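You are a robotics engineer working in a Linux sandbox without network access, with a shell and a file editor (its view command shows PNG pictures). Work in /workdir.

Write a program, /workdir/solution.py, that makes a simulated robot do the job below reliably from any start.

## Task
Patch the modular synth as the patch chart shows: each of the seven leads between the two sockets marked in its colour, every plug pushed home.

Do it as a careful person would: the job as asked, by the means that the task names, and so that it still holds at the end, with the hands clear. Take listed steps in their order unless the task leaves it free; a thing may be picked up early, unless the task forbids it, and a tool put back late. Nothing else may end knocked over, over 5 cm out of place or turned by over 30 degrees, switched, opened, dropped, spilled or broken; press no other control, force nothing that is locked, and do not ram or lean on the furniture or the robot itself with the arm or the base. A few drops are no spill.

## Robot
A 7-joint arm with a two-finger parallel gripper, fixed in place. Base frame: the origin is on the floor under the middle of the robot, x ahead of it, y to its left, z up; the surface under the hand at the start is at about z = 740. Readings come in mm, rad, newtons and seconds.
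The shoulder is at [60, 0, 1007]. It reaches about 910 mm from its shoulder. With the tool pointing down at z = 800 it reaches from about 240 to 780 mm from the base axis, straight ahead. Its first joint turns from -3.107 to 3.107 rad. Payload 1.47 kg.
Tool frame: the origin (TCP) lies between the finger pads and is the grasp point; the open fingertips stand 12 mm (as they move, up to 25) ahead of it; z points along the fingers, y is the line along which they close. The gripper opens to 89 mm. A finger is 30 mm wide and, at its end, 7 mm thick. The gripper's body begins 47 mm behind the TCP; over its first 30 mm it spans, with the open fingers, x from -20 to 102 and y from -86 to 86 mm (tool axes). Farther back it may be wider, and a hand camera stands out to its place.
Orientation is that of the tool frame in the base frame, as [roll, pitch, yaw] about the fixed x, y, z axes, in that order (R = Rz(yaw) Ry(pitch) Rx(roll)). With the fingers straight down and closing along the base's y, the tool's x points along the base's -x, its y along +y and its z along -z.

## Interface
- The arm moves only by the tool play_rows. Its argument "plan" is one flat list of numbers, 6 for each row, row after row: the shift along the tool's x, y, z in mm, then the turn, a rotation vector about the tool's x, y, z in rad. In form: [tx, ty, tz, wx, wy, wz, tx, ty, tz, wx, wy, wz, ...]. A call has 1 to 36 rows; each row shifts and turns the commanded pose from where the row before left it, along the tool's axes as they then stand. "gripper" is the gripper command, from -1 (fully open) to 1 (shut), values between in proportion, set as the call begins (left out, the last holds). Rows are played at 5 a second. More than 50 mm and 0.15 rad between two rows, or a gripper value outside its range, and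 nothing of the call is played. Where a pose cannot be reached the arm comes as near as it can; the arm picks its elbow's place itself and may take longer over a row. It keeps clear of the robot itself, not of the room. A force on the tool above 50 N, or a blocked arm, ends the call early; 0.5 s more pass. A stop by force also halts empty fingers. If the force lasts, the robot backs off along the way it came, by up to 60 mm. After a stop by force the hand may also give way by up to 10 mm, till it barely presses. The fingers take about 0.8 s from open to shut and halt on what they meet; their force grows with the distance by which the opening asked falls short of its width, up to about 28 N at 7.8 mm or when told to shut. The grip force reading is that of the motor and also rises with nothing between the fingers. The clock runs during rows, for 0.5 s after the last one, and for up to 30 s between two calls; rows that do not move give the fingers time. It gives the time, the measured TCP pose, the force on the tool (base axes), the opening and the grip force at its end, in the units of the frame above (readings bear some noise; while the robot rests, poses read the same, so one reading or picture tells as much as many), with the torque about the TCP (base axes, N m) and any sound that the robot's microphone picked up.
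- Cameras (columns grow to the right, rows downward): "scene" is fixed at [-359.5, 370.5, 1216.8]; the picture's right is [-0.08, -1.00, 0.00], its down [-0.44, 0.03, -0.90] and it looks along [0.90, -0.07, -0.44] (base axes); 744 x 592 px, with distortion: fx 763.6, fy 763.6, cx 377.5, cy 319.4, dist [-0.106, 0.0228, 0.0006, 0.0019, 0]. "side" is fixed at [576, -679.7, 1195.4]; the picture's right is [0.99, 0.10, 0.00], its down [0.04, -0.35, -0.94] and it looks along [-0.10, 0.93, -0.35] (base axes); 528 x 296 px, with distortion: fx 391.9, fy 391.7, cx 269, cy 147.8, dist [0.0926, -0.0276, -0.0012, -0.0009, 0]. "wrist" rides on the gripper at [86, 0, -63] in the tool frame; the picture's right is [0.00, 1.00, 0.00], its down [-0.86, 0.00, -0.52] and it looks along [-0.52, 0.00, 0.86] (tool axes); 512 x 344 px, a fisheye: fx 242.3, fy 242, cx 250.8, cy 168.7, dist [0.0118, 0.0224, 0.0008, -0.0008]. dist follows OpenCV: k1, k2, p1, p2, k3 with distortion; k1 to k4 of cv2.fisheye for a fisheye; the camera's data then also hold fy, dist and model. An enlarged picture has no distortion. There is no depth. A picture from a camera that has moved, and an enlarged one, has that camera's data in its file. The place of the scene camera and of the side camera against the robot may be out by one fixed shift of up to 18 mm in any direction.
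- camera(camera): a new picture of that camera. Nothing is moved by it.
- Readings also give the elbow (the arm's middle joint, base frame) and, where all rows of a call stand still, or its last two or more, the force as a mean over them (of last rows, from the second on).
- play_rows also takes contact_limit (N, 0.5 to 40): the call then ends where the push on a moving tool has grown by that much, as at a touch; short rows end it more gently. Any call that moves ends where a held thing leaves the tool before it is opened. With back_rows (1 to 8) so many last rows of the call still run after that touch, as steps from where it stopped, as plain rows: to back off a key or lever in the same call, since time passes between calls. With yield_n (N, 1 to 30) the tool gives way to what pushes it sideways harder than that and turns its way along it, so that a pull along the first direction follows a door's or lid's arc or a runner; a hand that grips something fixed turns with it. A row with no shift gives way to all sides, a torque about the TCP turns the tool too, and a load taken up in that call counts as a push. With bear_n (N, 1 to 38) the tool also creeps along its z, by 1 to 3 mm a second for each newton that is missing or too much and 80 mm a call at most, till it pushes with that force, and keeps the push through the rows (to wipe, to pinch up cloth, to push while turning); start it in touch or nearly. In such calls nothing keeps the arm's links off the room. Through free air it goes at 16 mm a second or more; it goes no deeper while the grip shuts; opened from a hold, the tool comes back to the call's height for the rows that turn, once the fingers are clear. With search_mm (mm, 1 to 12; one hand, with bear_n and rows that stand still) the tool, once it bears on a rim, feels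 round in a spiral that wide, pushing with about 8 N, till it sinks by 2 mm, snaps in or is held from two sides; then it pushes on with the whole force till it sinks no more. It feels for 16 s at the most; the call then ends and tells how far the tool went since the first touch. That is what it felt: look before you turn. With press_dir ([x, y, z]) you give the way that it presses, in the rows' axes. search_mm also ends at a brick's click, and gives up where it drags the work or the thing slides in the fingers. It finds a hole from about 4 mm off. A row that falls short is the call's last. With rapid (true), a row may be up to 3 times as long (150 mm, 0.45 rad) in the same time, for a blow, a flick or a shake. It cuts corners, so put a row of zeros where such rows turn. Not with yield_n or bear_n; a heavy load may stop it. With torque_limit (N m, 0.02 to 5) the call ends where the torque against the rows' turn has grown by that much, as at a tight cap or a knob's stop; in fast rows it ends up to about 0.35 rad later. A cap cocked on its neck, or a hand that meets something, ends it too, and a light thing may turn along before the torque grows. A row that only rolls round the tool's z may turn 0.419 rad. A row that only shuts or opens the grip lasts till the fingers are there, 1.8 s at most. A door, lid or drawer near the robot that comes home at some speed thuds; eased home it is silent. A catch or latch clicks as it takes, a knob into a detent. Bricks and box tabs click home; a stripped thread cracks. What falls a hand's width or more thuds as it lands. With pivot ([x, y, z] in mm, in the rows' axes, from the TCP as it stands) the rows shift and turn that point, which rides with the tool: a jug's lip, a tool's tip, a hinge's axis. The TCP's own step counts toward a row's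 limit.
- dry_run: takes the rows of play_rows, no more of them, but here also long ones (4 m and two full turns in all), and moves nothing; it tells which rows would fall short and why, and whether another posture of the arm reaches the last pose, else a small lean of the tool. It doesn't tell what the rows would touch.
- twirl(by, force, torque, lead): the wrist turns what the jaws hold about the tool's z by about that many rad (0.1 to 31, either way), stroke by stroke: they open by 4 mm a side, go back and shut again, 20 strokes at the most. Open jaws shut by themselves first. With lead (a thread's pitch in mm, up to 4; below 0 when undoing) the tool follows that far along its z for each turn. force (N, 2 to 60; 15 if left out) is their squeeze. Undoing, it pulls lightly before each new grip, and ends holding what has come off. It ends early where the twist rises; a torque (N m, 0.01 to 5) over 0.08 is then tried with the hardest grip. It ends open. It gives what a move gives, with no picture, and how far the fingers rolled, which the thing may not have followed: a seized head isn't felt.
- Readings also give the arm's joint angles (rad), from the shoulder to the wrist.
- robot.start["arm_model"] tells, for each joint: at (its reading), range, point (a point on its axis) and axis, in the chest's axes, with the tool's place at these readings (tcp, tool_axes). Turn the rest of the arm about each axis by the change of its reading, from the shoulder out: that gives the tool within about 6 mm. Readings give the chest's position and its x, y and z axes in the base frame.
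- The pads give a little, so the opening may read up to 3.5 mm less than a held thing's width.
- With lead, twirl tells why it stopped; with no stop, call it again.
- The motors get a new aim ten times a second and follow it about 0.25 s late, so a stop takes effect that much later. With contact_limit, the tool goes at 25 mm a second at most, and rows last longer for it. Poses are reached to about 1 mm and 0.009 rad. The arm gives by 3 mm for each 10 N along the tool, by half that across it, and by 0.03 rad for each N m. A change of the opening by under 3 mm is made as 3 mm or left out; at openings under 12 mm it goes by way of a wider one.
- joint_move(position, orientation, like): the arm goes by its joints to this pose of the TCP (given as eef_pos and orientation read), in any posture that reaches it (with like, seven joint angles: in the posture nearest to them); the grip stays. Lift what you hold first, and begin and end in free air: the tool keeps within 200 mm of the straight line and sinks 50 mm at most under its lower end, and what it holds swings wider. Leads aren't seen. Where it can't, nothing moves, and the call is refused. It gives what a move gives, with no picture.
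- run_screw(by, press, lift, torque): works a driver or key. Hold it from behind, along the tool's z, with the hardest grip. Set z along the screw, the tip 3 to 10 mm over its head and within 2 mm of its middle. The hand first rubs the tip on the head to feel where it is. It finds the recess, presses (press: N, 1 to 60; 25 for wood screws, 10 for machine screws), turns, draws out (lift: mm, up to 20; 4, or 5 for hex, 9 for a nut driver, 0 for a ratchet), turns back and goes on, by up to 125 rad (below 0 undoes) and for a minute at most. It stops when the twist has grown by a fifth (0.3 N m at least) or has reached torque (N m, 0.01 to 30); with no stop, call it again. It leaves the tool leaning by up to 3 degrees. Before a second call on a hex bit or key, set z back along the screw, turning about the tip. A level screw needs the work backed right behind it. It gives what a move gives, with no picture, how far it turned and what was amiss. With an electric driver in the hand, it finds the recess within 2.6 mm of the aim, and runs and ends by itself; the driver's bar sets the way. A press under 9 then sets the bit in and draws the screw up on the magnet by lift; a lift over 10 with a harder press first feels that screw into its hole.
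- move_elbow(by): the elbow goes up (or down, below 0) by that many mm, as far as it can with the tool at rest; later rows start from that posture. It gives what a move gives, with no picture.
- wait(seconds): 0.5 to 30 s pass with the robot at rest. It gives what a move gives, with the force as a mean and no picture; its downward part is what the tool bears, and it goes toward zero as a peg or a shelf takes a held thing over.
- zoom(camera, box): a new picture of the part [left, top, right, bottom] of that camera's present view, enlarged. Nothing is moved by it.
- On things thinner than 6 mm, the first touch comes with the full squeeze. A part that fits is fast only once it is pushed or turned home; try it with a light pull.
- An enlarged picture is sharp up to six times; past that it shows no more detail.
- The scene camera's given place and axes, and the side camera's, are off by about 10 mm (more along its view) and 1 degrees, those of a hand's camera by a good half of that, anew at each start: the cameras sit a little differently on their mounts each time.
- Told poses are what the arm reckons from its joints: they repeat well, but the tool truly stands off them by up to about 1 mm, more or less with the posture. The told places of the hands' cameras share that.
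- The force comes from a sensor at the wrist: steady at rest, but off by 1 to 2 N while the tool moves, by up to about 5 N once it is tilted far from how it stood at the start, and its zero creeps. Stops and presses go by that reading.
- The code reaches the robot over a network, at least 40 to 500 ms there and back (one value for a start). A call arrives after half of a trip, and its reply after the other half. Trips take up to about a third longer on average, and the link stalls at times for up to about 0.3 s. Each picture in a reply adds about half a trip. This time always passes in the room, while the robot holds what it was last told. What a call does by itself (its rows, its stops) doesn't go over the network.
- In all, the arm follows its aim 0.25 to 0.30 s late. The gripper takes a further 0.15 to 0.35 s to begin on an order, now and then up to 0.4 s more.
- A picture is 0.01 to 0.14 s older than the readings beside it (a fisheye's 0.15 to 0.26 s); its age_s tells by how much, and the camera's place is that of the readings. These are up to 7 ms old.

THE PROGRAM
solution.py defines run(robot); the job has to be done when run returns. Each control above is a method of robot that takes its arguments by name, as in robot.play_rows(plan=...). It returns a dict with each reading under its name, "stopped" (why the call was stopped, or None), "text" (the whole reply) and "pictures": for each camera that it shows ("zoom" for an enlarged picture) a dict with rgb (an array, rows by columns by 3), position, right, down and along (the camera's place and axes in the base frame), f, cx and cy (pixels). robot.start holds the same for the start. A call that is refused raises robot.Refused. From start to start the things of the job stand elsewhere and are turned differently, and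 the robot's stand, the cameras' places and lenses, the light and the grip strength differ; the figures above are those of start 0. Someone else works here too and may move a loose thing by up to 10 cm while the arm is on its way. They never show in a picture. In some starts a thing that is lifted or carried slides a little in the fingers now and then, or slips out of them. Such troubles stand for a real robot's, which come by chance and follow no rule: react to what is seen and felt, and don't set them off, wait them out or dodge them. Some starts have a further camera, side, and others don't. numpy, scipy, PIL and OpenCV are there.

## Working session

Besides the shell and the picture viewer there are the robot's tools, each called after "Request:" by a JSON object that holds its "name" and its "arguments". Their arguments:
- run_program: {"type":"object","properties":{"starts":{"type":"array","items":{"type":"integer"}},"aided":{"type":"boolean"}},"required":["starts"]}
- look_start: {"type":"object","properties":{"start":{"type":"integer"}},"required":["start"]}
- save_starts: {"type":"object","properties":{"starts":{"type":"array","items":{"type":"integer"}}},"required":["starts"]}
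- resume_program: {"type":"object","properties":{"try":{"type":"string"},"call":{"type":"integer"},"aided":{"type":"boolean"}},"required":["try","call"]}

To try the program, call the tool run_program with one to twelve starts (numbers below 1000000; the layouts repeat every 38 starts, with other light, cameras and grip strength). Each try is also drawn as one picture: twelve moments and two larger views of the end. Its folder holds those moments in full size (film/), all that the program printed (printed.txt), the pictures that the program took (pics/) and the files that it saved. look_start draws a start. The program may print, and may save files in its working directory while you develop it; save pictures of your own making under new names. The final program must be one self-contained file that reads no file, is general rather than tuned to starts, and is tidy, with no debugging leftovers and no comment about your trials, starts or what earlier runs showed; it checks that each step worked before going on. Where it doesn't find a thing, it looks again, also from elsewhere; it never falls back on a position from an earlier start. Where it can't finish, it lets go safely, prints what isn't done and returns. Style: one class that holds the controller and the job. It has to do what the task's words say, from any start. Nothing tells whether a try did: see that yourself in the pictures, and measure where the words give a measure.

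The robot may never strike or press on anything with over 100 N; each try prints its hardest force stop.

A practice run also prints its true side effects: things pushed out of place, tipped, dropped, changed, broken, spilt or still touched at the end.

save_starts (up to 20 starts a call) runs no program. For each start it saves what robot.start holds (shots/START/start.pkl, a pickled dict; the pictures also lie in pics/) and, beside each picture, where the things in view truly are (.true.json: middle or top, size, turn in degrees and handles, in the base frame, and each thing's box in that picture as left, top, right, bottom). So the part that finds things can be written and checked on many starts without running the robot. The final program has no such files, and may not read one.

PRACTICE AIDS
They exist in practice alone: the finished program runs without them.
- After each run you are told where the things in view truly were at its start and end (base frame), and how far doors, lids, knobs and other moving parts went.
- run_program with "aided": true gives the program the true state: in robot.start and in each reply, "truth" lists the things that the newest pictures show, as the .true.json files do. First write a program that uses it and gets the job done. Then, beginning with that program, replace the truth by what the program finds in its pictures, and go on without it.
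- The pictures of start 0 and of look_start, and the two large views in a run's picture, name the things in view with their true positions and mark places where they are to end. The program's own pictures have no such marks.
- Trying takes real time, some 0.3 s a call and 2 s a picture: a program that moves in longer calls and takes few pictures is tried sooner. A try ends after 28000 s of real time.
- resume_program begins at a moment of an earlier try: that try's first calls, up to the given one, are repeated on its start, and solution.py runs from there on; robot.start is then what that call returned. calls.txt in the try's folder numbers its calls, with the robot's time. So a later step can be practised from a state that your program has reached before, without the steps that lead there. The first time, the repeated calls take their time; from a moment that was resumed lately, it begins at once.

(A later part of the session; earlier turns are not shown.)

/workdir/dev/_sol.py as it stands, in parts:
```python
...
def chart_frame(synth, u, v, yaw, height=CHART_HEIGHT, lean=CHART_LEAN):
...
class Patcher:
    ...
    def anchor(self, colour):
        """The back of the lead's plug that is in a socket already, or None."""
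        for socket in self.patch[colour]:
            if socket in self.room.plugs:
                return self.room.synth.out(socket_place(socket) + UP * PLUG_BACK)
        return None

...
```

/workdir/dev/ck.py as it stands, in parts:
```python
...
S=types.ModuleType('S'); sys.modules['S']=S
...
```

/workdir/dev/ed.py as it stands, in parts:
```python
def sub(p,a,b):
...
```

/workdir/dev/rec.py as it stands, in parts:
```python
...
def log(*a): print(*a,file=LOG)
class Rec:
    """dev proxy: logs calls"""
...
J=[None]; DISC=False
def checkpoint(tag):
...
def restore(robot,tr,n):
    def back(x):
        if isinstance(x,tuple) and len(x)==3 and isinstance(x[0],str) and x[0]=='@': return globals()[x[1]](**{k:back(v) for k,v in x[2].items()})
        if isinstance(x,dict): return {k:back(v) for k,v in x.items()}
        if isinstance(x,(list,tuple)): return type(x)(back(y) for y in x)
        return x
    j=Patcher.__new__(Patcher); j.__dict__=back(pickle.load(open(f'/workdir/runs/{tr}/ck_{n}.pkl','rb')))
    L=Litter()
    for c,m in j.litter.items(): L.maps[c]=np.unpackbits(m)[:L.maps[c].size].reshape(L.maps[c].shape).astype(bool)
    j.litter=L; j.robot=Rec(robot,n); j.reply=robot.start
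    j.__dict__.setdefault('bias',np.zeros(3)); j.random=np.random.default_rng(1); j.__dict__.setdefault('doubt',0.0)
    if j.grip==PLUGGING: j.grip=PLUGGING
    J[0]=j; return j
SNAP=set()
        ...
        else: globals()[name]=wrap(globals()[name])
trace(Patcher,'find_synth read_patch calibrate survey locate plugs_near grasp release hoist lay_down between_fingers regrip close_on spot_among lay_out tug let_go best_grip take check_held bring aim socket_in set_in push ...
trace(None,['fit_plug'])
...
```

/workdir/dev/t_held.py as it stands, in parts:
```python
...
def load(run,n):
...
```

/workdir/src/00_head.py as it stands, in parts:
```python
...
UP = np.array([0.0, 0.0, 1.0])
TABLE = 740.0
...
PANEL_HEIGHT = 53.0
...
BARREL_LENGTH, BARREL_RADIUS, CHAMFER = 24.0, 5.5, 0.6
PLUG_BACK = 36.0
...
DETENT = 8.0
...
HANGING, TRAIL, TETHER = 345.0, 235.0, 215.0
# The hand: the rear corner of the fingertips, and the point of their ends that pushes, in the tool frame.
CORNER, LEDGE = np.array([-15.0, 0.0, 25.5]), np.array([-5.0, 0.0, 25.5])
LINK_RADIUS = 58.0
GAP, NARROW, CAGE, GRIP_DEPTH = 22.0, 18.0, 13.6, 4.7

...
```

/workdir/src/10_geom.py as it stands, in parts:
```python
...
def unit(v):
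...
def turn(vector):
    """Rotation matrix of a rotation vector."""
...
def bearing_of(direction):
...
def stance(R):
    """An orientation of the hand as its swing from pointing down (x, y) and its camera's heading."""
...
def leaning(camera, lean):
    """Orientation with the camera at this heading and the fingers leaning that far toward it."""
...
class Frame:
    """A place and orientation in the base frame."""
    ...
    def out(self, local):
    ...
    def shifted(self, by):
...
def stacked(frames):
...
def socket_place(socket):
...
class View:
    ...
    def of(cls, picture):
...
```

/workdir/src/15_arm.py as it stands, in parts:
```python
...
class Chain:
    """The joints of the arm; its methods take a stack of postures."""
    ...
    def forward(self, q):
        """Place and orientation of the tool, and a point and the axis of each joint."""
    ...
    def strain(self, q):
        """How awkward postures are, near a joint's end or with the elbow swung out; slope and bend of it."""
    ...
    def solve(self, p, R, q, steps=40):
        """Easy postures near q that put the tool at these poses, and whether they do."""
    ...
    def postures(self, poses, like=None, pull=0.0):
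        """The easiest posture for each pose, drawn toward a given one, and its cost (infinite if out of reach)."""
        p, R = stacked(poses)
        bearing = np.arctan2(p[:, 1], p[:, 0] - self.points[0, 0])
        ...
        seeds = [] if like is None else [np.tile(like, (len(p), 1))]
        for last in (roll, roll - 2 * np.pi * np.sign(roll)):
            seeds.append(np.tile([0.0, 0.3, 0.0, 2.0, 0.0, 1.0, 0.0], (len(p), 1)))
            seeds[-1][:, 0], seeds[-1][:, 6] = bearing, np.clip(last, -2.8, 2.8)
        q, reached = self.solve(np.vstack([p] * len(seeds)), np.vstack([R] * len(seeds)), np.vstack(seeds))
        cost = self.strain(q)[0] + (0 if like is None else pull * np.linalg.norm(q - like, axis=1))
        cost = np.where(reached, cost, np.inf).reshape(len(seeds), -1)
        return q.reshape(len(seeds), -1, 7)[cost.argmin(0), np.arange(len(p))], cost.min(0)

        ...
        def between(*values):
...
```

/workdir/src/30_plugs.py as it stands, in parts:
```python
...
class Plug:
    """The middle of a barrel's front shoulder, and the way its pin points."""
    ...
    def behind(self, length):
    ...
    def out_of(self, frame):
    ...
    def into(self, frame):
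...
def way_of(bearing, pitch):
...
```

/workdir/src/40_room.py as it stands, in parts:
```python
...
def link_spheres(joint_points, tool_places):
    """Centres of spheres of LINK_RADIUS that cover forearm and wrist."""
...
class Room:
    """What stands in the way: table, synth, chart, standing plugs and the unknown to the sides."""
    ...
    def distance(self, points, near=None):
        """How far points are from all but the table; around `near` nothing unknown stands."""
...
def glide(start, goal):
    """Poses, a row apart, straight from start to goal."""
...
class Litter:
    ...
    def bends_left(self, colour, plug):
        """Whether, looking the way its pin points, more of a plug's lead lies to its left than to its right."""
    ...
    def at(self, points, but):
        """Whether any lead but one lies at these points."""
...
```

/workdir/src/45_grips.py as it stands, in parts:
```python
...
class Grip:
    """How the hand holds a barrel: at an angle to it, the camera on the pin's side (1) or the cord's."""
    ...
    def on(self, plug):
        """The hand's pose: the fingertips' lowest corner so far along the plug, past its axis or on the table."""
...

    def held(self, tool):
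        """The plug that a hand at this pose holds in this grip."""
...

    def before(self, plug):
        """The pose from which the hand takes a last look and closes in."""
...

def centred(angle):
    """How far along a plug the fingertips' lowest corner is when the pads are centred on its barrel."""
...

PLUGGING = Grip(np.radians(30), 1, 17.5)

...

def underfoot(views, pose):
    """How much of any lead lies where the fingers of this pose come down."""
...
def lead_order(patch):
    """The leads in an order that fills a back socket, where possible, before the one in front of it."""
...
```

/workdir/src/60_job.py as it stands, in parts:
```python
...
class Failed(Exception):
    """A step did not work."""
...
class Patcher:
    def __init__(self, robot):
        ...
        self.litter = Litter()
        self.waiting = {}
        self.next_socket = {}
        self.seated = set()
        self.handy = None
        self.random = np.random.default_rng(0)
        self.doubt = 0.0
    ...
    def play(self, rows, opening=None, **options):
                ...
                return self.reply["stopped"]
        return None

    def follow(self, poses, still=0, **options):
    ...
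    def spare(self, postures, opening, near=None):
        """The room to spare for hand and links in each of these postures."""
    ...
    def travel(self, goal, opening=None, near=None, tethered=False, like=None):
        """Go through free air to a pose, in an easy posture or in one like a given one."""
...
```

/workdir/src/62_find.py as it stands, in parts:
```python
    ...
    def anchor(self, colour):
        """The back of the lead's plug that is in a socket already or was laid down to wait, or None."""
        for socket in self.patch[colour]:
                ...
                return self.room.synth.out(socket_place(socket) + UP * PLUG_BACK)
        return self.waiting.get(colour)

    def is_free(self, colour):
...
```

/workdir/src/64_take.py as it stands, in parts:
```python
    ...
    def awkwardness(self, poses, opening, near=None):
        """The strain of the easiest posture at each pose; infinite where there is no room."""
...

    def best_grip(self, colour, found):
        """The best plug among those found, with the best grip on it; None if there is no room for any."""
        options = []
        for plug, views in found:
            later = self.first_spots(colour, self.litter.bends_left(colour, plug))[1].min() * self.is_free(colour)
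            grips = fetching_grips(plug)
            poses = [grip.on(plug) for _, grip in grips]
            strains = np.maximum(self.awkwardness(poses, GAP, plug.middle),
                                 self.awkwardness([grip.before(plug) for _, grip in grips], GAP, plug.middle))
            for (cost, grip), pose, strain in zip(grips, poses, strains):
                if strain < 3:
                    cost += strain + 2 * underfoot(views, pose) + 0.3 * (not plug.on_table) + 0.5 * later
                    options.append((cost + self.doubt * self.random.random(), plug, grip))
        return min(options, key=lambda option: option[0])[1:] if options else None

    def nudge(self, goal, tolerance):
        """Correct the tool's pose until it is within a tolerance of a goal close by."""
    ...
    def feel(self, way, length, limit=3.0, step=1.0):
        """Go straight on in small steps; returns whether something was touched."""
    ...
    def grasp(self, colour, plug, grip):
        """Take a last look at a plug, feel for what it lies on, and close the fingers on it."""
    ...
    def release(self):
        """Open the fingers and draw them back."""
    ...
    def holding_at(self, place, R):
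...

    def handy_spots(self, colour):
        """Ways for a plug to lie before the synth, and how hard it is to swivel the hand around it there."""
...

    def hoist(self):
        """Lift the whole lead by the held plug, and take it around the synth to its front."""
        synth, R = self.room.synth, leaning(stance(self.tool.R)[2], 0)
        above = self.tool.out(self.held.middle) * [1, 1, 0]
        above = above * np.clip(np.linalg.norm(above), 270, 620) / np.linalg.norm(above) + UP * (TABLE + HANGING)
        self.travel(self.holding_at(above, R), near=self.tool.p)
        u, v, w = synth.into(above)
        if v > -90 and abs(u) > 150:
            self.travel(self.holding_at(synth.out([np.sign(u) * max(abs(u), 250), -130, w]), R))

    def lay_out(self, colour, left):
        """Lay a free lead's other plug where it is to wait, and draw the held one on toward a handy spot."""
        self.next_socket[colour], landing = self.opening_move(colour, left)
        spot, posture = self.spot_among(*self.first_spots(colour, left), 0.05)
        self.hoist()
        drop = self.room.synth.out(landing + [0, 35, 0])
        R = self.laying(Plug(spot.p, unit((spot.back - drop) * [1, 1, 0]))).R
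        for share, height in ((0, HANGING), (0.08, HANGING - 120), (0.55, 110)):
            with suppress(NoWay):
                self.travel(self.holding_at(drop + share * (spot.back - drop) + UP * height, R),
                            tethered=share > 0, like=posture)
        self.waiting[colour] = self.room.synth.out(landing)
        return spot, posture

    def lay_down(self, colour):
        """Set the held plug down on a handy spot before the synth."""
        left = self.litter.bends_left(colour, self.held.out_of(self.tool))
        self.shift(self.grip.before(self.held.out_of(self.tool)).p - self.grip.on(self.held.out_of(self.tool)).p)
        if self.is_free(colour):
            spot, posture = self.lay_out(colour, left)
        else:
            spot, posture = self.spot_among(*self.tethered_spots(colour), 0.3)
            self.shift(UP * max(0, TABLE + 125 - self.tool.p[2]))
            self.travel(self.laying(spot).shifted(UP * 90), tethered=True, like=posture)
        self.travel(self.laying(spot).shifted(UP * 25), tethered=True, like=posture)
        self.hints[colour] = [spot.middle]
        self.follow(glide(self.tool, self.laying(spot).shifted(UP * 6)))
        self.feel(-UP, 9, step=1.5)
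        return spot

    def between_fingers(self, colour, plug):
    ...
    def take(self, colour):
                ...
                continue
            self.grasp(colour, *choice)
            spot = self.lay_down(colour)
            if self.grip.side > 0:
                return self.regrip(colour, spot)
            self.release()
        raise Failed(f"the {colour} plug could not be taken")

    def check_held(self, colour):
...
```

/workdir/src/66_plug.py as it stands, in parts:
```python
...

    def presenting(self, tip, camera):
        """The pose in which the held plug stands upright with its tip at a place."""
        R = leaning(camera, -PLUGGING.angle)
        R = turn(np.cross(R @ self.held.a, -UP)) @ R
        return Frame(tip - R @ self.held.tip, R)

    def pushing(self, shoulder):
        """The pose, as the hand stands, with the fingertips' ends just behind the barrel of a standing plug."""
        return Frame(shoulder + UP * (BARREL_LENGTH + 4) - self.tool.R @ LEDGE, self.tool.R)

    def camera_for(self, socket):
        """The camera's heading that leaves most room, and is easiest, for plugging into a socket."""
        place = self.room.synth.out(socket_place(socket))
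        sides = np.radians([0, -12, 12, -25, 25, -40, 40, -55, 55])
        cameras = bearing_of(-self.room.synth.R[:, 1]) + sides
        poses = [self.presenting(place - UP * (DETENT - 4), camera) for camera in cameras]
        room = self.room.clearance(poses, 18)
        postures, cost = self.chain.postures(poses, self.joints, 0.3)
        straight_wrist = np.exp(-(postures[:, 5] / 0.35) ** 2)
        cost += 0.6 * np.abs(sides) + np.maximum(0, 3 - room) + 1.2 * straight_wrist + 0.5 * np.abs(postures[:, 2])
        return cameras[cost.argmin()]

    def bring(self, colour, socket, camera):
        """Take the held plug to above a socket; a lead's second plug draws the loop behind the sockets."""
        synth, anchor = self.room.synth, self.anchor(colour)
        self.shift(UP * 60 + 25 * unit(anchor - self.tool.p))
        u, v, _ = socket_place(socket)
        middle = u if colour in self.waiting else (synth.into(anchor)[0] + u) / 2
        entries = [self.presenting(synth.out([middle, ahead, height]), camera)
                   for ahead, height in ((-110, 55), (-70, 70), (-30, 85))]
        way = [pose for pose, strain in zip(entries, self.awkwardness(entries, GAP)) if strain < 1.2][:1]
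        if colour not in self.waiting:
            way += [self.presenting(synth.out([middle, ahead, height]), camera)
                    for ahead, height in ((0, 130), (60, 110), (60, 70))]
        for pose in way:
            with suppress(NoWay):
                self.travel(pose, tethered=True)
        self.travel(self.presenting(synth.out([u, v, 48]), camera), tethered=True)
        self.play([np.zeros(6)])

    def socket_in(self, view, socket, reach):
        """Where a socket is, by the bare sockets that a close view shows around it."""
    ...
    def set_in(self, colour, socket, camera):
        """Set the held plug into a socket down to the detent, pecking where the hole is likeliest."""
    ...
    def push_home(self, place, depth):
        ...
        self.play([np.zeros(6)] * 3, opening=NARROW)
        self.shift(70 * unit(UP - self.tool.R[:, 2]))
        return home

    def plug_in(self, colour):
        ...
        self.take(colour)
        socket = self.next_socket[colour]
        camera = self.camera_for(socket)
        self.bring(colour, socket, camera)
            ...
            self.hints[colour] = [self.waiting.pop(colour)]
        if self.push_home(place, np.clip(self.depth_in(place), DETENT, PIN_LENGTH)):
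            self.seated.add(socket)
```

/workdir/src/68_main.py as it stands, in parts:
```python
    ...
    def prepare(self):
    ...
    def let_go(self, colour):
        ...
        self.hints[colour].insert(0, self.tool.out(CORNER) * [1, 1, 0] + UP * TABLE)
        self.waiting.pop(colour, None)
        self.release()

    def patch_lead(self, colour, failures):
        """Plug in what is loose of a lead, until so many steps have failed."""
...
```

```bash
cd /workdir/dev; cat > t5.py <<'E'
from ck import *
import time
C=pickle.load(open('/workdir/dev/coarse.pkl','rb'))
seq=[(1,0),(1,5),(1,1),(1,2),(1,4),(0,1),(1,7),(0,4),(0,2),(0,5),(0,6),(0,7),(0,8),(0,9)]
def multi(ch,poses):
    p,R=S.stacked(poses); b=np.arctan2(p[:,1],p[:,0]-60); seeds=[]
    for q5,q6,q7 in ((0,-.8,0),(1.4,1.4,-1.6),(-1.4,1.4,1.6),(1.4,1.4,1.6),(-1.4,1.4,-1.6),(1.4,-1.2,-1.4),(-1.4,-1.2,1.4),(2.5,1.4,-2.5),(-2.5,1.4,2.5)):
        s=np.tile([0,0.3,0,2.2,q5,q6,q7],(len(p),1)).astype(float); s[:,0]=b; seeds.append(s)
    q,ok=ch.solve(np.vstack([p]*len(seeds)),np.vstack([R]*len(seeds)),np.vstack(seeds),50)
    return q.reshape(len(seeds),-1,7),ok.reshape(len(seeds),-1)
lean=np.radians(float(sys.argv[1]))
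sides=np.arange(-70,71,10)
for s in map(int,sys.argv[2:]):
    d=pickle.load(open(f'/workdir/shots/{s}/start.pkl','rb')); ch=S.Chain.of(d); syn=S.Frame(*C[s])
    room=S.Room(syn,S.chart_frame(syn,0,220,0),ch.points[0])
    print('start',s,syn.p,np.degrees(S.bearing_of(syn.R[:,1])-S.bearing_of(syn.p)).round())
    for sock in ((1,0),(1,4),(0,4),(0,9)):
        place=syn.out(S.socket_place(sock))
        poses=[]
        for a in sides:
            R=S.leaning(S.bearing_of(syn.R[:,1])+np.radians(a),lean)
            poses.append(S.Frame(place+S.UP*8-R@np.array([-15,0,21]),R))
        q,ok=multi(ch,poses); Q=q.reshape(-1,7)
        pl,fa,pts,_=ch.forward(Q); sph=S.link_spheres(pts,pl)
        gap=np.minimum(room.distance(sph),sph[...,2]-740).min(1)-58
        cost=np.where(ok.ravel()&(gap>0),ch.strain(Q)[0],99).reshape(ok.shape)
        k=cost.argmin(0); c=cost.min(0); b=c.argmin()
        print(sock,' '.join(f'{x:4.1f}' if x<99 else '  - ' for x in c),q[k[b],b])
E
python3 - <<'E'
import pickle,numpy as np
C=pickle.load(open('/workdir/dev/coarse.pkl','rb'))
for s in sorted(C): p,R=C[s]; print(s,np.round(p[:2]),round(np.hypot(*p[:2])),round(np.degrees(np.arctan2(p[1],p[0]))),round(np.degrees(np.arctan2(R[1,1],R[0,1])-np.arctan2(p[1],p[0]))),end=' | ')
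E
echo; python3 t5.py 90 0 1 9 12;  python3 t5.py 75 0 1 9 12
```

```text
0 [500. 220.] 546 24 27 | 1 [590. 315.] 669 28 17 | 2 [ 470. -135.] 489 -16 19 | 3 [ 495. -160.] 520 -18 18 | 4 [505. 215.] 549 23 22 | 5 [ 450. -160.] 478 -20 20 | 6 [515. 330.] 612 33 12 | 7 [490. 325.] 588 34 11 | 8 [ 470. -195.] 509 -23 20 | 9 [495. -80.] 501 -9 3 | 10 [450. 400.] 602 42 3 | 11 [ 435. -155.] 462 -20 23 | 12 [ 395. -135.] 417 -19 16 | 13 [425. 350.] 551 39 6 | 14 [ 405. -170.] 439 -23 14 | 15 [435. 310.] 534 35 10 | 16 [415. 330.] 530 38 7 | 17 [525. 275.] 593 28 20 | 18 [400. 335.] 522 40 5 | 19 [480. 320.] 577 34 14 | 20 [ 520. -145.] 540 -16 19 | 21 [495. -30.] 496 -3 0 | 22 [495. 290.] 574 30 15 | 23 [500. -95.] 509 -11 8 | 24 [505. -35.] 506 -4 4 | 25 [550. 265.] 611 26 22 | 26 [475. 235.] 530 26 28 | 27 [450. 350.] 570 38 4 | 
start 0 [500. 220. 792.] 27.0
(1, 0)   -    -    -   1.1  0.7  0.9  0.8  0.8  0.7  0.8  1.1  1.0  0.4   -    -  [-0.98  1.43  1.09  2.33  0.57  0.58 -2.47]
(1, 4)   -    -   1.1  0.8  1.0  0.9  0.8  0.8  1.2  1.0  0.9  0.4  0.3   -    -  [-0.78  1.15  0.83  1.93  0.77  1.11 -2.5 ]
(0, 4)  0.7  1.1  1.0  0.7  0.9  0.8  0.7  0.7  1.1  1.0  1.0  0.4  0.3  0.2   -  [-0.67  1.08  0.67  1.82  0.72  1.38 -2.5 ]
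(0, 9)   -   0.8  0.8  1.0  0.8  0.6  1.1  0.9  0.8  0.4  0.3  0.3   -    -    -  [-0.63  1.13  0.45  1.5   0.98  1.5  -2.47]
start 1 [590. 315. 792.] 17.0
(1, 0)   -    -    -   0.8  0.6  1.4  0.9  1.1  0.9  0.9  1.1  0.9  0.7   -    -  [ 1.01  0.75  0.1   2.15 -2.31  1.45  2.53]
(1, 4)   -    -   0.9  1.1  1.0  1.0  1.1  0.9  0.7  1.0  0.8  0.7  0.3   -    -  [-0.41  1.2   0.73  1.61  1.07  1.07 -2.5 ]
(0, 4)  0.4  0.8  0.9  1.2  1.1  0.9  1.0  0.9  0.7  1.0  0.8  0.7  0.4  0.3   -  [-0.28  1.13  0.51  1.52  1.06  1.37 -2.48]
(0, 9)   -   0.9  0.9  0.9  1.2  1.0  0.9  1.1  1.2  0.7  0.4  0.3   -    -    -  [-0.42  1.21  0.45  1.34  1.18  1.34 -2.43]
start 9 [495. -80. 792.] 3.0
(1, 0)   -    -    -   1.0  1.0  1.1  0.8  0.7  0.8  0.8  0.7  0.8  1.1   -    -  [-1.4   1.09  0.89  2.61  2.18  1.01  2.5 ]
(1, 4)   -    -   1.0  1.2  0.9  0.7  0.7  0.8  0.7  0.7  1.1  1.0  1.0   -    -  [-1.61  0.99  0.81  2.69  2.23  1.18  2.49]
(0, 4)  0.3  0.4  1.1  1.1  0.9  0.7  0.7  0.7  0.6  0.7  1.0  1.1  1.1  0.4   -  [ 1.54  1.21 -0.97  2.26 -0.58  0.93  2.49]
(0, 9)   -   1.1  0.8  0.7  0.8  0.8  0.7  0.7  1.1  1.0  1.0  0.4   -    -    -  [-2.15  1.26  1.    2.2   0.63  0.85 -2.49]
start 12 [ 395. -135.  792.] 16.0
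(1, 0)   -    -    -   1.1  1.3  0.9   -    -    -    -   0.7  1.3  1.1   -    -  [-1.91  1.03  0.84  2.82  1.64  0.84  2.71]
(1, 4)   -    -   1.3  1.0   -    -    -    -   0.8  1.3  1.1  0.3  0.3   -    -  [-2.26  1.3   1.    2.43  0.36  0.84 -2.48]
(0, 4)  0.3  0.3  1.1   -    -    -    -    -   0.9  1.4  0.5  0.3  0.3  0.3   -  [-2.11  1.1   0.89  2.33  0.43  1.13 -2.49]
(0, 9)   -   0.7  0.7  0.8  0.7  0.7  1.0  1.1  1.1  0.4  0.3  0.3   -    -    -  [-2.15  1.09  0.8   2.03  0.62  1.24 -2.5 ]
start 0 [500. 220. 792.] 27.0
(1, 0)   -    -    -   0.2  0.2  0.2  1.7  0.4  0.2  0.2  0.2  0.3  0.4  0.3  0.2 [ 1.62  0.88 -0.34  2.61  0.87 -1.29  0.43]
(1, 4)  0.3  0.2  0.2  0.2  0.3  0.5  0.2  0.2  0.2  0.3  0.3  0.3  0.2  0.2  0.2 [-0.21  0.88  0.33  2.54 -0.75 -1.29 -0.37]
(0, 4)  0.3  0.2  0.2  0.2  0.4  0.5  0.2  0.2  0.2  0.3  0.3  0.3  0.2  0.2  0.2 [-0.39  0.83  0.45  1.78  0.74  1.47 -2.48]
(0, 9)  0.2  0.1  0.1  0.2  0.1  0.1  0.2  0.2  0.3  0.3  0.2  0.2   -    -    -  [ 0.66  0.87 -0.18  2.35  0.65 -1.28  0.16]
start 1 [590. 315. 792.] 17.0
(1, 0)   -    -    -   0.6  0.2  0.1  0.1  0.1  0.1  0.1  0.2  0.2  0.3  0.3  0.2 [ 0.81  0.89 -0.01  2.24  0.02 -1.29  0.01]
(1, 4)  0.3  0.3  0.2  0.2  0.1  0.1  0.1  0.1  0.1  0.2  0.3  0.4  0.3  0.2  0.2 [ 0.54  0.9  -0.    2.19 -0.07 -1.26  0.  ]
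(0, 4)  0.3  0.3  0.2  0.2  0.1  0.1  0.1  0.1  0.1  0.2  0.3  0.4  0.3  0.2  0.2 [ 0.24  0.88  0.13  2.29 -0.43 -1.29 -0.11]
(0, 9)  0.5  0.2  0.1  0.1  0.1  0.1  0.1  0.2  0.3  0.3  0.3  0.2   -    -    -  [ 0.32  0.92 -0.    2.1   0.06 -1.19 -0.01]
start 9 [495. -80. 792.] 3.0
(1, 0)   -    -    -   0.6  0.3  0.2  0.2  0.2  0.4  0.4  0.2  0.2  0.2  0.3  0.6 [-0.63  0.88  0.31  2.58 -0.88 -1.29 -0.39]
(1, 4)  0.3  0.4  0.3  0.2  0.2  0.2  0.4  0.6  0.3  0.2  0.2  0.3  0.3  0.3  0.2 [-1.04  0.91  0.41  2.67 -0.81 -1.29 -0.53]
(0, 4)  0.3  0.4  0.3  0.2  0.2  0.2  0.5  0.7  0.4  0.2  0.2  0.3  0.3  0.3  0.3 [ 0.8   0.88 -0.3   2.71  1.05 -1.28  0.5 ]
(0, 9)  0.3  0.2  0.2  0.2  0.5  0.5  0.2  0.2  0.2  0.3  0.4  0.3   -    -    -  [-1.38  0.89  0.35  2.63 -0.88 -1.29 -0.45]
start 12 [ 395. -135.  792.] 16.0
(1, 0)   -    -    -   0.3  0.3  0.9   -    -    -    -   0.9  0.3  0.3  0.4  0.3 [-0.95  0.87  0.14  2.76 -1.34 -1.28 -0.51]
(1, 4)  0.4  0.3  0.3  0.9  1.0   -    -   1.0  0.9  0.3  0.3  0.4  0.3  0.3  0.2 [-1.74  0.74  0.83  2.24  0.61  1.19 -2.5 ]
(0, 4)  0.4  0.3   -   0.9   -    -    -    -   1.2  0.3  0.4  0.4  0.3  0.3  0.2 [-1.91  0.74  0.9   2.33  0.52  1.2  -2.5 ]
(0, 9)  0.2  0.2  0.4  0.9  0.4  0.2  0.2  0.3  0.3  0.4  0.3  0.2   -    -    -  [ 0.15  0.87 -0.26  2.68  1.1  -1.28  0.45]
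```

```bash
cd /workdir; cp -r src dev/src_swivel; cd dev; python3 - <<'E'
from ed import *
sub('src/00_head.py','GAP, NARROW, CAGE, GRIP_DEPTH = 22.0, 18.0, 13.6, 4.7','GAP, NARROW, GRIP_DEPTH = 22.0, 18.0, 4.7')
sub('src/00_head.py','np.array([-5.0, 0.0, 25.5])','np.array([-15.0, 0.0, 19.0])')
between('src/45_grips.py','PLUGGING = Grip','def underfoot','''PLUGGING = Grip(np.radians(75), -1, 28.0)


def grips_on(plug):
    """Grips for plugging, and others by which a plug can only be moved about, each with what speaks against it."""
    rolls = np.radians([0, -8, 8] if plug.on_table else [0, -15, 15, -35, 35, -60, 60, -90, 90])
    grips = [(0.0, PLUGGING)] + [
        (3 + 0.8 * np.cos(angle) ** 2 + 0.04 * shift, Grip(angle, side, centred(angle) + shift))
        for angle, shift, side in product(np.radians([45, 60, 75, 89, 105, 120, 135]), (0, 7), (1, -1))]
    return [(cost + abs(roll) * (5 if plug.on_table else 0.4), replace(grip, roll=roll))
            for (cost, grip), roll in product(grips, rolls)]


''')
between('src/45_grips.py','    def held(self, tool)','    def before','')
sub('src/15_arm.py','''        for last in (roll, roll - 2 * np.pi * np.sign(roll)):
            seeds.append(np.tile([0.0, 0.3, 0.0, 2.0, 0.0, 1.0, 0.0], (len(p), 1)))
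            seeds[-1][:, 0], seeds[-1][:, 6] = bearing, np.clip(last, -2.8, 2.8)
''','''        for last in (roll, roll - 2 * np.pi * np.sign(roll)):
            seeds.append(np.tile([0.0, 0.3, 0.0, 2.0, 0.0, 1.0, 0.0], (len(p), 1)))
            seeds[-1][:, 0], seeds[-1][:, 6] = bearing, np.clip(last, -2.8, 2.8)
            level = R[:, 2, 0] > 0.85
            seeds[-1][level, 1:] = [0.9, 0.0, 2.3, 0.0, -1.2, 0.0]
''')
between('src/64_take.py','    def best_grip','    def nudge','''    def best_grip(self, colour, found):
        """The best plug among those found, with the best grip on it; None if there is no room for any."""
        options = []
        for plug, views in found:
            grips = grips_on(plug)
            poses = [grip.on(plug) for _, grip in grips]
            strains = np.maximum(self.awkwardness(poses, GAP, plug.middle),
                                 self.awkwardness([grip.before(plug) for _, grip in grips], GAP, plug.middle))
            for (cost, grip), pose, strain in zip(grips, poses, strains):
                if strain < 3:
                    cost += strain + 2 * underfoot(views, pose) + 0.3 * (not plug.on_table)
                    options.append((cost + self.doubt * self.random.random(), plug, grip))
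        return min(options, key=lambda option: option[0])[1:] if options else None

''')
between('src/64_take.py','    def handy_spots','    def tug','''    def hoist(self):
        """Lift the whole lead by the held plug, and take it around the synth to its front."""
        synth, R = self.room.synth, leaning(stance(self.tool.R)[2], 0)
        above = self.tool.out(self.held.middle) * [1, 1, 0]
        above = above * np.clip(np.linalg.norm(above), 270, 620) / np.linalg.norm(above) + UP * (TABLE + HANGING)
        self.travel(self.holding_at(above, R), near=self.tool.p)
        u, v, w = synth.into(above)
        if v > -90 and abs(u) > 150:
            self.travel(self.holding_at(synth.out([np.sign(u) * max(abs(u), 250), -130, w]), R))

    def lay_out(self, landing, goal, R):
        """Let the other plug of a free lead come down at a landing, and draw the held one on toward a goal."""
        self.hoist()
        for share, height in ((0, HANGING), (0.1, HANGING - 110), (0.5, 160)):
            place = (landing + share * (goal - landing)) * [1, 1, 0] + UP * (TABLE + height)
            with suppress(NoWay):
                self.travel(self.holding_at(place, R), tethered=share > 0)

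    def handy_spot(self, colour):
        """A way for the held plug to lie before the synth from which it can be taken for plugging."""
        synth, anchor = self.room.synth, self.anchor(colour)
        u, v, angle = (ticks.ravel() for ticks in np.meshgrid(
            np.arange(-270, 271, 30), np.arange(-200, -89, 25), np.radians(np.arange(0, 360, 30))))
        p, a = synth.out(np.column_stack([u, v, 0 * u + BARREL_RADIUS - PANEL_HEIGHT])), way_of(angle, 0 * u)
        along, across = (ticks.reshape(-1, 1, 1) for ticks in np.mgrid[-25:61:4, -24:25:4])
        costs = 25 * self.litter.at(p - along * a + across * np.cross(UP, a), colour).mean(0)
        costs += np.linalg.norm(p - self.tool.p, axis=1) / 400 + self.doubt * self.random.random(len(p))
        if anchor is None:
            costs += np.abs(synth.into(p - TRAIL * a)[:, :2] - [0, -150]) @ [1 / 300, 1 / 40]
        else:
            cord = p - PLUG_BACK * a - anchor
            length = np.linalg.norm(cord, axis=1)
            costs += (np.abs(length - TETHER + 20) / 40 + 9 * (length > TETHER) + 1 - (unit(cord) * a).sum(1)
                      + np.maximum(0, v + 150) / 60)
        spots = [Plug(p[k], a[k]) for k in np.argsort(costs)[:120]]
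        costs = np.sort(costs)[:120] + sum(self.awkwardness([grip.on(spot) for spot in spots], GAP + 12)
                                           for grip in (PLUGGING, replace(self.grip, roll=0.0)))
        return spots[costs.argmin()]

    def lift(self):
        self.shift(UP * 30 - 25 * self.tool.R[:, 2])

    def lay_down(self, colour):
        """Set the held plug down on a handy spot before the synth."""
        spot = self.handy_spot(colour)
        pose = replace(self.grip, roll=0.0).on(spot)
        if self.is_free(colour):
            self.lay_out(spot.behind(TRAIL), spot.middle, pose.R)
        else:
            self.shift(UP * max(0, TABLE + 125 - self.tool.p[2]))
            self.travel(pose.shifted(UP * 90), tethered=True)
        self.travel(pose.shifted(UP * 25), tethered=True)
        self.hints[colour] = [spot.middle]
        self.follow(glide(self.tool, pose.shifted(UP * 6)))
        self.feel(-UP, 9, step=1.5)

''')
between('src/64_take.py','            self.grasp(colour, *choice)','        raise Failed(f"the {colour} plug could not be taken")','''            self.grasp(colour, *choice)
            if replace(self.grip, roll=0.0) == PLUGGING:
                return
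            self.lift()
            self.lay_down(colour)
            self.release()
''')
between('src/66_plug.py','    def presenting','    def socket_in','''    def presenting(self, tip, camera):
        """The pose in which the held plug stands upright with its tip at a place."""
        R = leaning(camera, PLUGGING.angle)
        R = turn(np.cross(R @ self.held.a, -UP)) @ R
        return Frame(tip - R @ self.held.tip, R)

    def pushing(self, shoulder):
        """The pose, as the hand stands, with the fingers' lower edges just behind the barrel of a standing plug."""
        return Frame(shoulder + UP * (BARREL_LENGTH + 4) - self.tool.R @ LEDGE, self.tool.R)

    def approach_to(self, socket):
        """The hand's heading that leaves most room, and is easiest, for plugging into a socket; and the posture."""
        place = self.room.synth.out(socket_place(socket))
        sides = np.radians(np.arange(-50, 51, 10))
        cameras = bearing_of(self.room.synth.R[:, 1]) + sides
        poses = [self.presenting(place - UP * (DETENT - 4), camera) for camera in cameras]
        postures, cost = self.chain.postures(poses)
        cost += 0.5 * np.abs(sides) + np.maximum(0, 3 - self.spare(postures, NARROW))
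        return cameras[cost.argmin()], postures[cost.argmin()]

    def bring(self, colour):
        """Take the held plug to above its socket; returns the socket and the hand's heading there.

        A lead's first plug goes where its cord then bends by itself toward the other socket.
        """
        synth, anchor = self.room.synth, self.anchor(colour)
        way = 1 if self.litter.bends_left(colour, self.held.out_of(self.tool)) else -1
        socket = min(set(self.patch[colour]) - set(self.room.plugs), key=lambda end: (way * end[1], -end[0]))
        camera, posture = self.approach_to(socket)
        place, level = synth.out(socket_place(socket)), leaning(camera, PLUGGING.angle - np.pi / 2)
        self.lift()
        if anchor is None:
            landing = synth.out([socket_place(socket)[0] + 120 * way, -190, 0])
            self.lay_out(landing, place, level)
            self.hints[colour] = [landing * [1, 1, 0] + UP * TABLE]
        else:
            self.shift(UP * max(0, TABLE + 130 - self.tool.p[2]) + 30 * unit(anchor - self.tool.p))
        with suppress(NoWay):
            self.travel(self.holding_at(place - 60 * synth.R[:, 1] + UP * 95, level), tethered=True)
        self.travel(self.presenting(place + UP * 60, camera), tethered=True, like=posture)
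        self.nudge(self.presenting(place + UP * 22, camera), 3.0)
        return socket, camera

''')
between('src/66_plug.py','        socket = self.next_socket[colour]\n','        if self.push_home','''        socket, camera = self.bring(colour)
        place = self.set_in(colour, socket, camera)
        self.room.plugs += (socket,)
''')
sub('src/66_plug.py','        self.shift(70 * unit(UP - self.tool.R[:, 2]))\n','        self.shift(UP * 8 - 30 * self.tool.R[:, 2])\n')
sub('src/62_find.py','        return self.waiting.get(colour)','        return None')
sub('src/62_find.py',' already or was laid down to wait, or None',' already, or None')
sub('src/60_job.py','''        self.waiting = {}
        self.next_socket = {}
''','')
sub('src/60_job.py','        self.handy = None\n','')
sub('src/68_main.py','        self.waiting.pop(colour, None)\n','')
sub('dev/rec.py',"between_fingers regrip close_on spot_among lay_out","close_on handy_spot lay_out")
sub('dev/rec.py',"camera_for","approach_to")
sub('dev/rec.py',"    if j.grip==PLUGGING: j.grip=PLUGGING\n","")
E
cat > e6.py <<'E'
def run(robot):
    j=Patcher(Rec(robot)); J[0]=j; J.append(robot.start)
    SNAP.update('grasp lay_out bring set_in push_home tug let_go'.split())
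    try:
        j.prepare(); checkpoint('prepared')
        for colour in lead_order(j.patch)[:1]:
            j.patch_lead(colour,1); print(colour,[s in j.seated for s in j.patch[colour]],j.robot.t); checkpoint(colour)
            if not set(j.patch[colour])<=set(j.room.plugs): break
    except Exception as e: print(repr(e)); log(traceback.format_exc())
E
cd ..; python3 dev/mk.py rec e6
```

```text
1707 lines
```

Request:
{"name": "run_program", "arguments": {"starts": [0,8]}}

```text
start 0: the program ran to its end; ended at 302 s after 185 calls; force stops 0; side effects: none; picture: runs/028_start0/film.png
truly, at the start (base frame, mm): red patch lead middle [283.0, 505.0, 742.0]; red patch plug middle [331.0, 419.0, 745.0], turned -135.0 degrees; red patch plug middle [364.0, 448.0, 745.0], turned -135.0 degrees; yellow patch lead middle [489.0, -21.0, 742.0]; yellow patch plug middle [442.0, 67.0, 745.0], turned -162.0 degrees; yellow patch plug middle [485.0, 79.0, 745.0], turned -162.0 degrees; purple patch lead middle [802.0, -9.0, 742.0]; purple patch plug middle [735.0, 65.0, 745.0], turned -148.0 degrees; purple patch plug middle [773.0, 86.0, 745.0], turned -147.0 degrees; blue patch lead middle [153.0, 332.0, 742.0]; blue patch plug middle [233.0, 273.0, 745.0], turned -111.0 degrees; blue patch plug middle [250.0, 314.0, 745.0], turned -111.0 degrees; green patch lead middle [442.0, 588.0, 742.0]; green patch plug middle [495.0, 503.0, 745.0], turned -132.0 degrees; green patch plug middle [526.0, 534.0, 745.0], turned -132.0 degrees; orange patch lead middle [719.0, -47.0, 742.0]
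truly, at the end (base frame, mm): red patch lead middle [283.0, 505.0, 742.0]; red patch plug middle [331.0, 419.0, 745.0], turned -135.0 degrees; red patch plug middle [364.0, 448.0, 745.0], turned -135.0 degrees; yellow patch lead middle [491.0, -21.0, 743.0]; yellow patch plug middle [442.0, 67.0, 745.0], turned -165.0 degrees; yellow patch plug middle [486.0, 78.0, 746.0], turned 19.0 degrees; purple patch lead middle [489.0, 339.0, 841.0]; purple patch plug middle [395.0, 344.0, 803.0], turned 57.0 degrees; purple patch plug middle [519.0, 248.0, 797.0], turned -81.0 degrees; blue patch lead middle [153.0, 332.0, 742.0]; blue patch plug middle [233.0, 273.0, 745.0], turned -111.0 degrees; blue patch plug middle [250.0, 314.0, 745.0], turned -111.0 degrees; green patch lead middle [442.0, 588.0, 742.0]; green patch plug middle [495.0, 503.0, 745.0], turned -132.0 degrees; green patch plug middle [526.0, 534.0, 745.0], turned -132.0 degrees; orange patch lead middle [719.0, -47.0, 742.0]
purple [True, False] 301.3

start 8: the program ran to its end; ended at 127 s after 95 calls; force stops 0; side effects: none; picture: runs/028_start8/film.png
truly, at the start (base frame, mm): red patch lead middle [515.0, 183.0, 742.0]; red patch plug middle [482.0, 90.0, 745.0], turned 175.0 degrees; red patch plug middle [525.0, 85.0, 745.0], turned 175.0 degrees; yellow patch lead middle [317.0, -362.0, 742.0]; yellow patch plug middle [270.0, -274.0, 745.0], turned -162.0 degrees; yellow patch plug middle [313.0, -262.0, 745.0], turned -161.0 degrees; purple patch lead middle [511.0, -578.0, 743.0]; purple patch plug middle [521.0, -479.0, 745.0], turned -109.0 degrees; purple patch plug middle [563.0, -492.0, 745.0], turned -180.0 degrees; blue patch lead middle [374.0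, 20.0, 742.0]; blue patch plug middle [319.0, -62.0, 745.0], turned 161.0 degrees; blue patch plug middle [360.0, -78.0, 745.0], turned 160.0 degrees; green patch lead middle [592.0, 182.0, 742.0]; green patch plug middle [593.0, 83.0, 745.0], turned -163.0 degrees; green patch plug middle [636.0, 93.0, 745.0], turned -163.0 degrees; orange patch lead middle [530.0, -508.0, 743.0]
truly, at the end (base frame, mm): red patch lead middle [515.0, 183.0, 742.0]; red patch plug middle [482.0, 90.0, 745.0], turned 175.0 degrees; red patch plug middle [525.0, 85.0, 745.0], turned 175.0 degrees; yellow patch lead middle [317.0, -362.0, 742.0]; yellow patch plug middle [270.0, -274.0, 745.0], turned -162.0 degrees; yellow patch plug middle [313.0, -262.0, 745.0], turned -161.0 degrees; purple patch lead middle [340.0, -76.0, 747.0]; purple patch plug middle [276.0, -218.0, 746.0], turned -29.0 degrees; purple patch plug middle [320.0, 77.0, 748.0], turned -44.0 degrees; blue patch lead middle [374.0, 20.0, 743.0]; blue patch plug middle [319.0, -63.0, 746.0], turned 158.0 degrees; blue patch plug middle [360.0, -78.0, 745.0], turned 158.0 degrees; green patch lead middle [592.0, 182.0, 742.0]; green patch plug middle [593.0, 83.0, 745.0], turned -163.0 degrees; green patch plug middle [636.0, 93.0, 745.0], turned -163.0 degrees; orange patch lead middle [433.0, -484.0, 743.0]
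purple lead: there is no clear way
purple [False, False] 127.3
```

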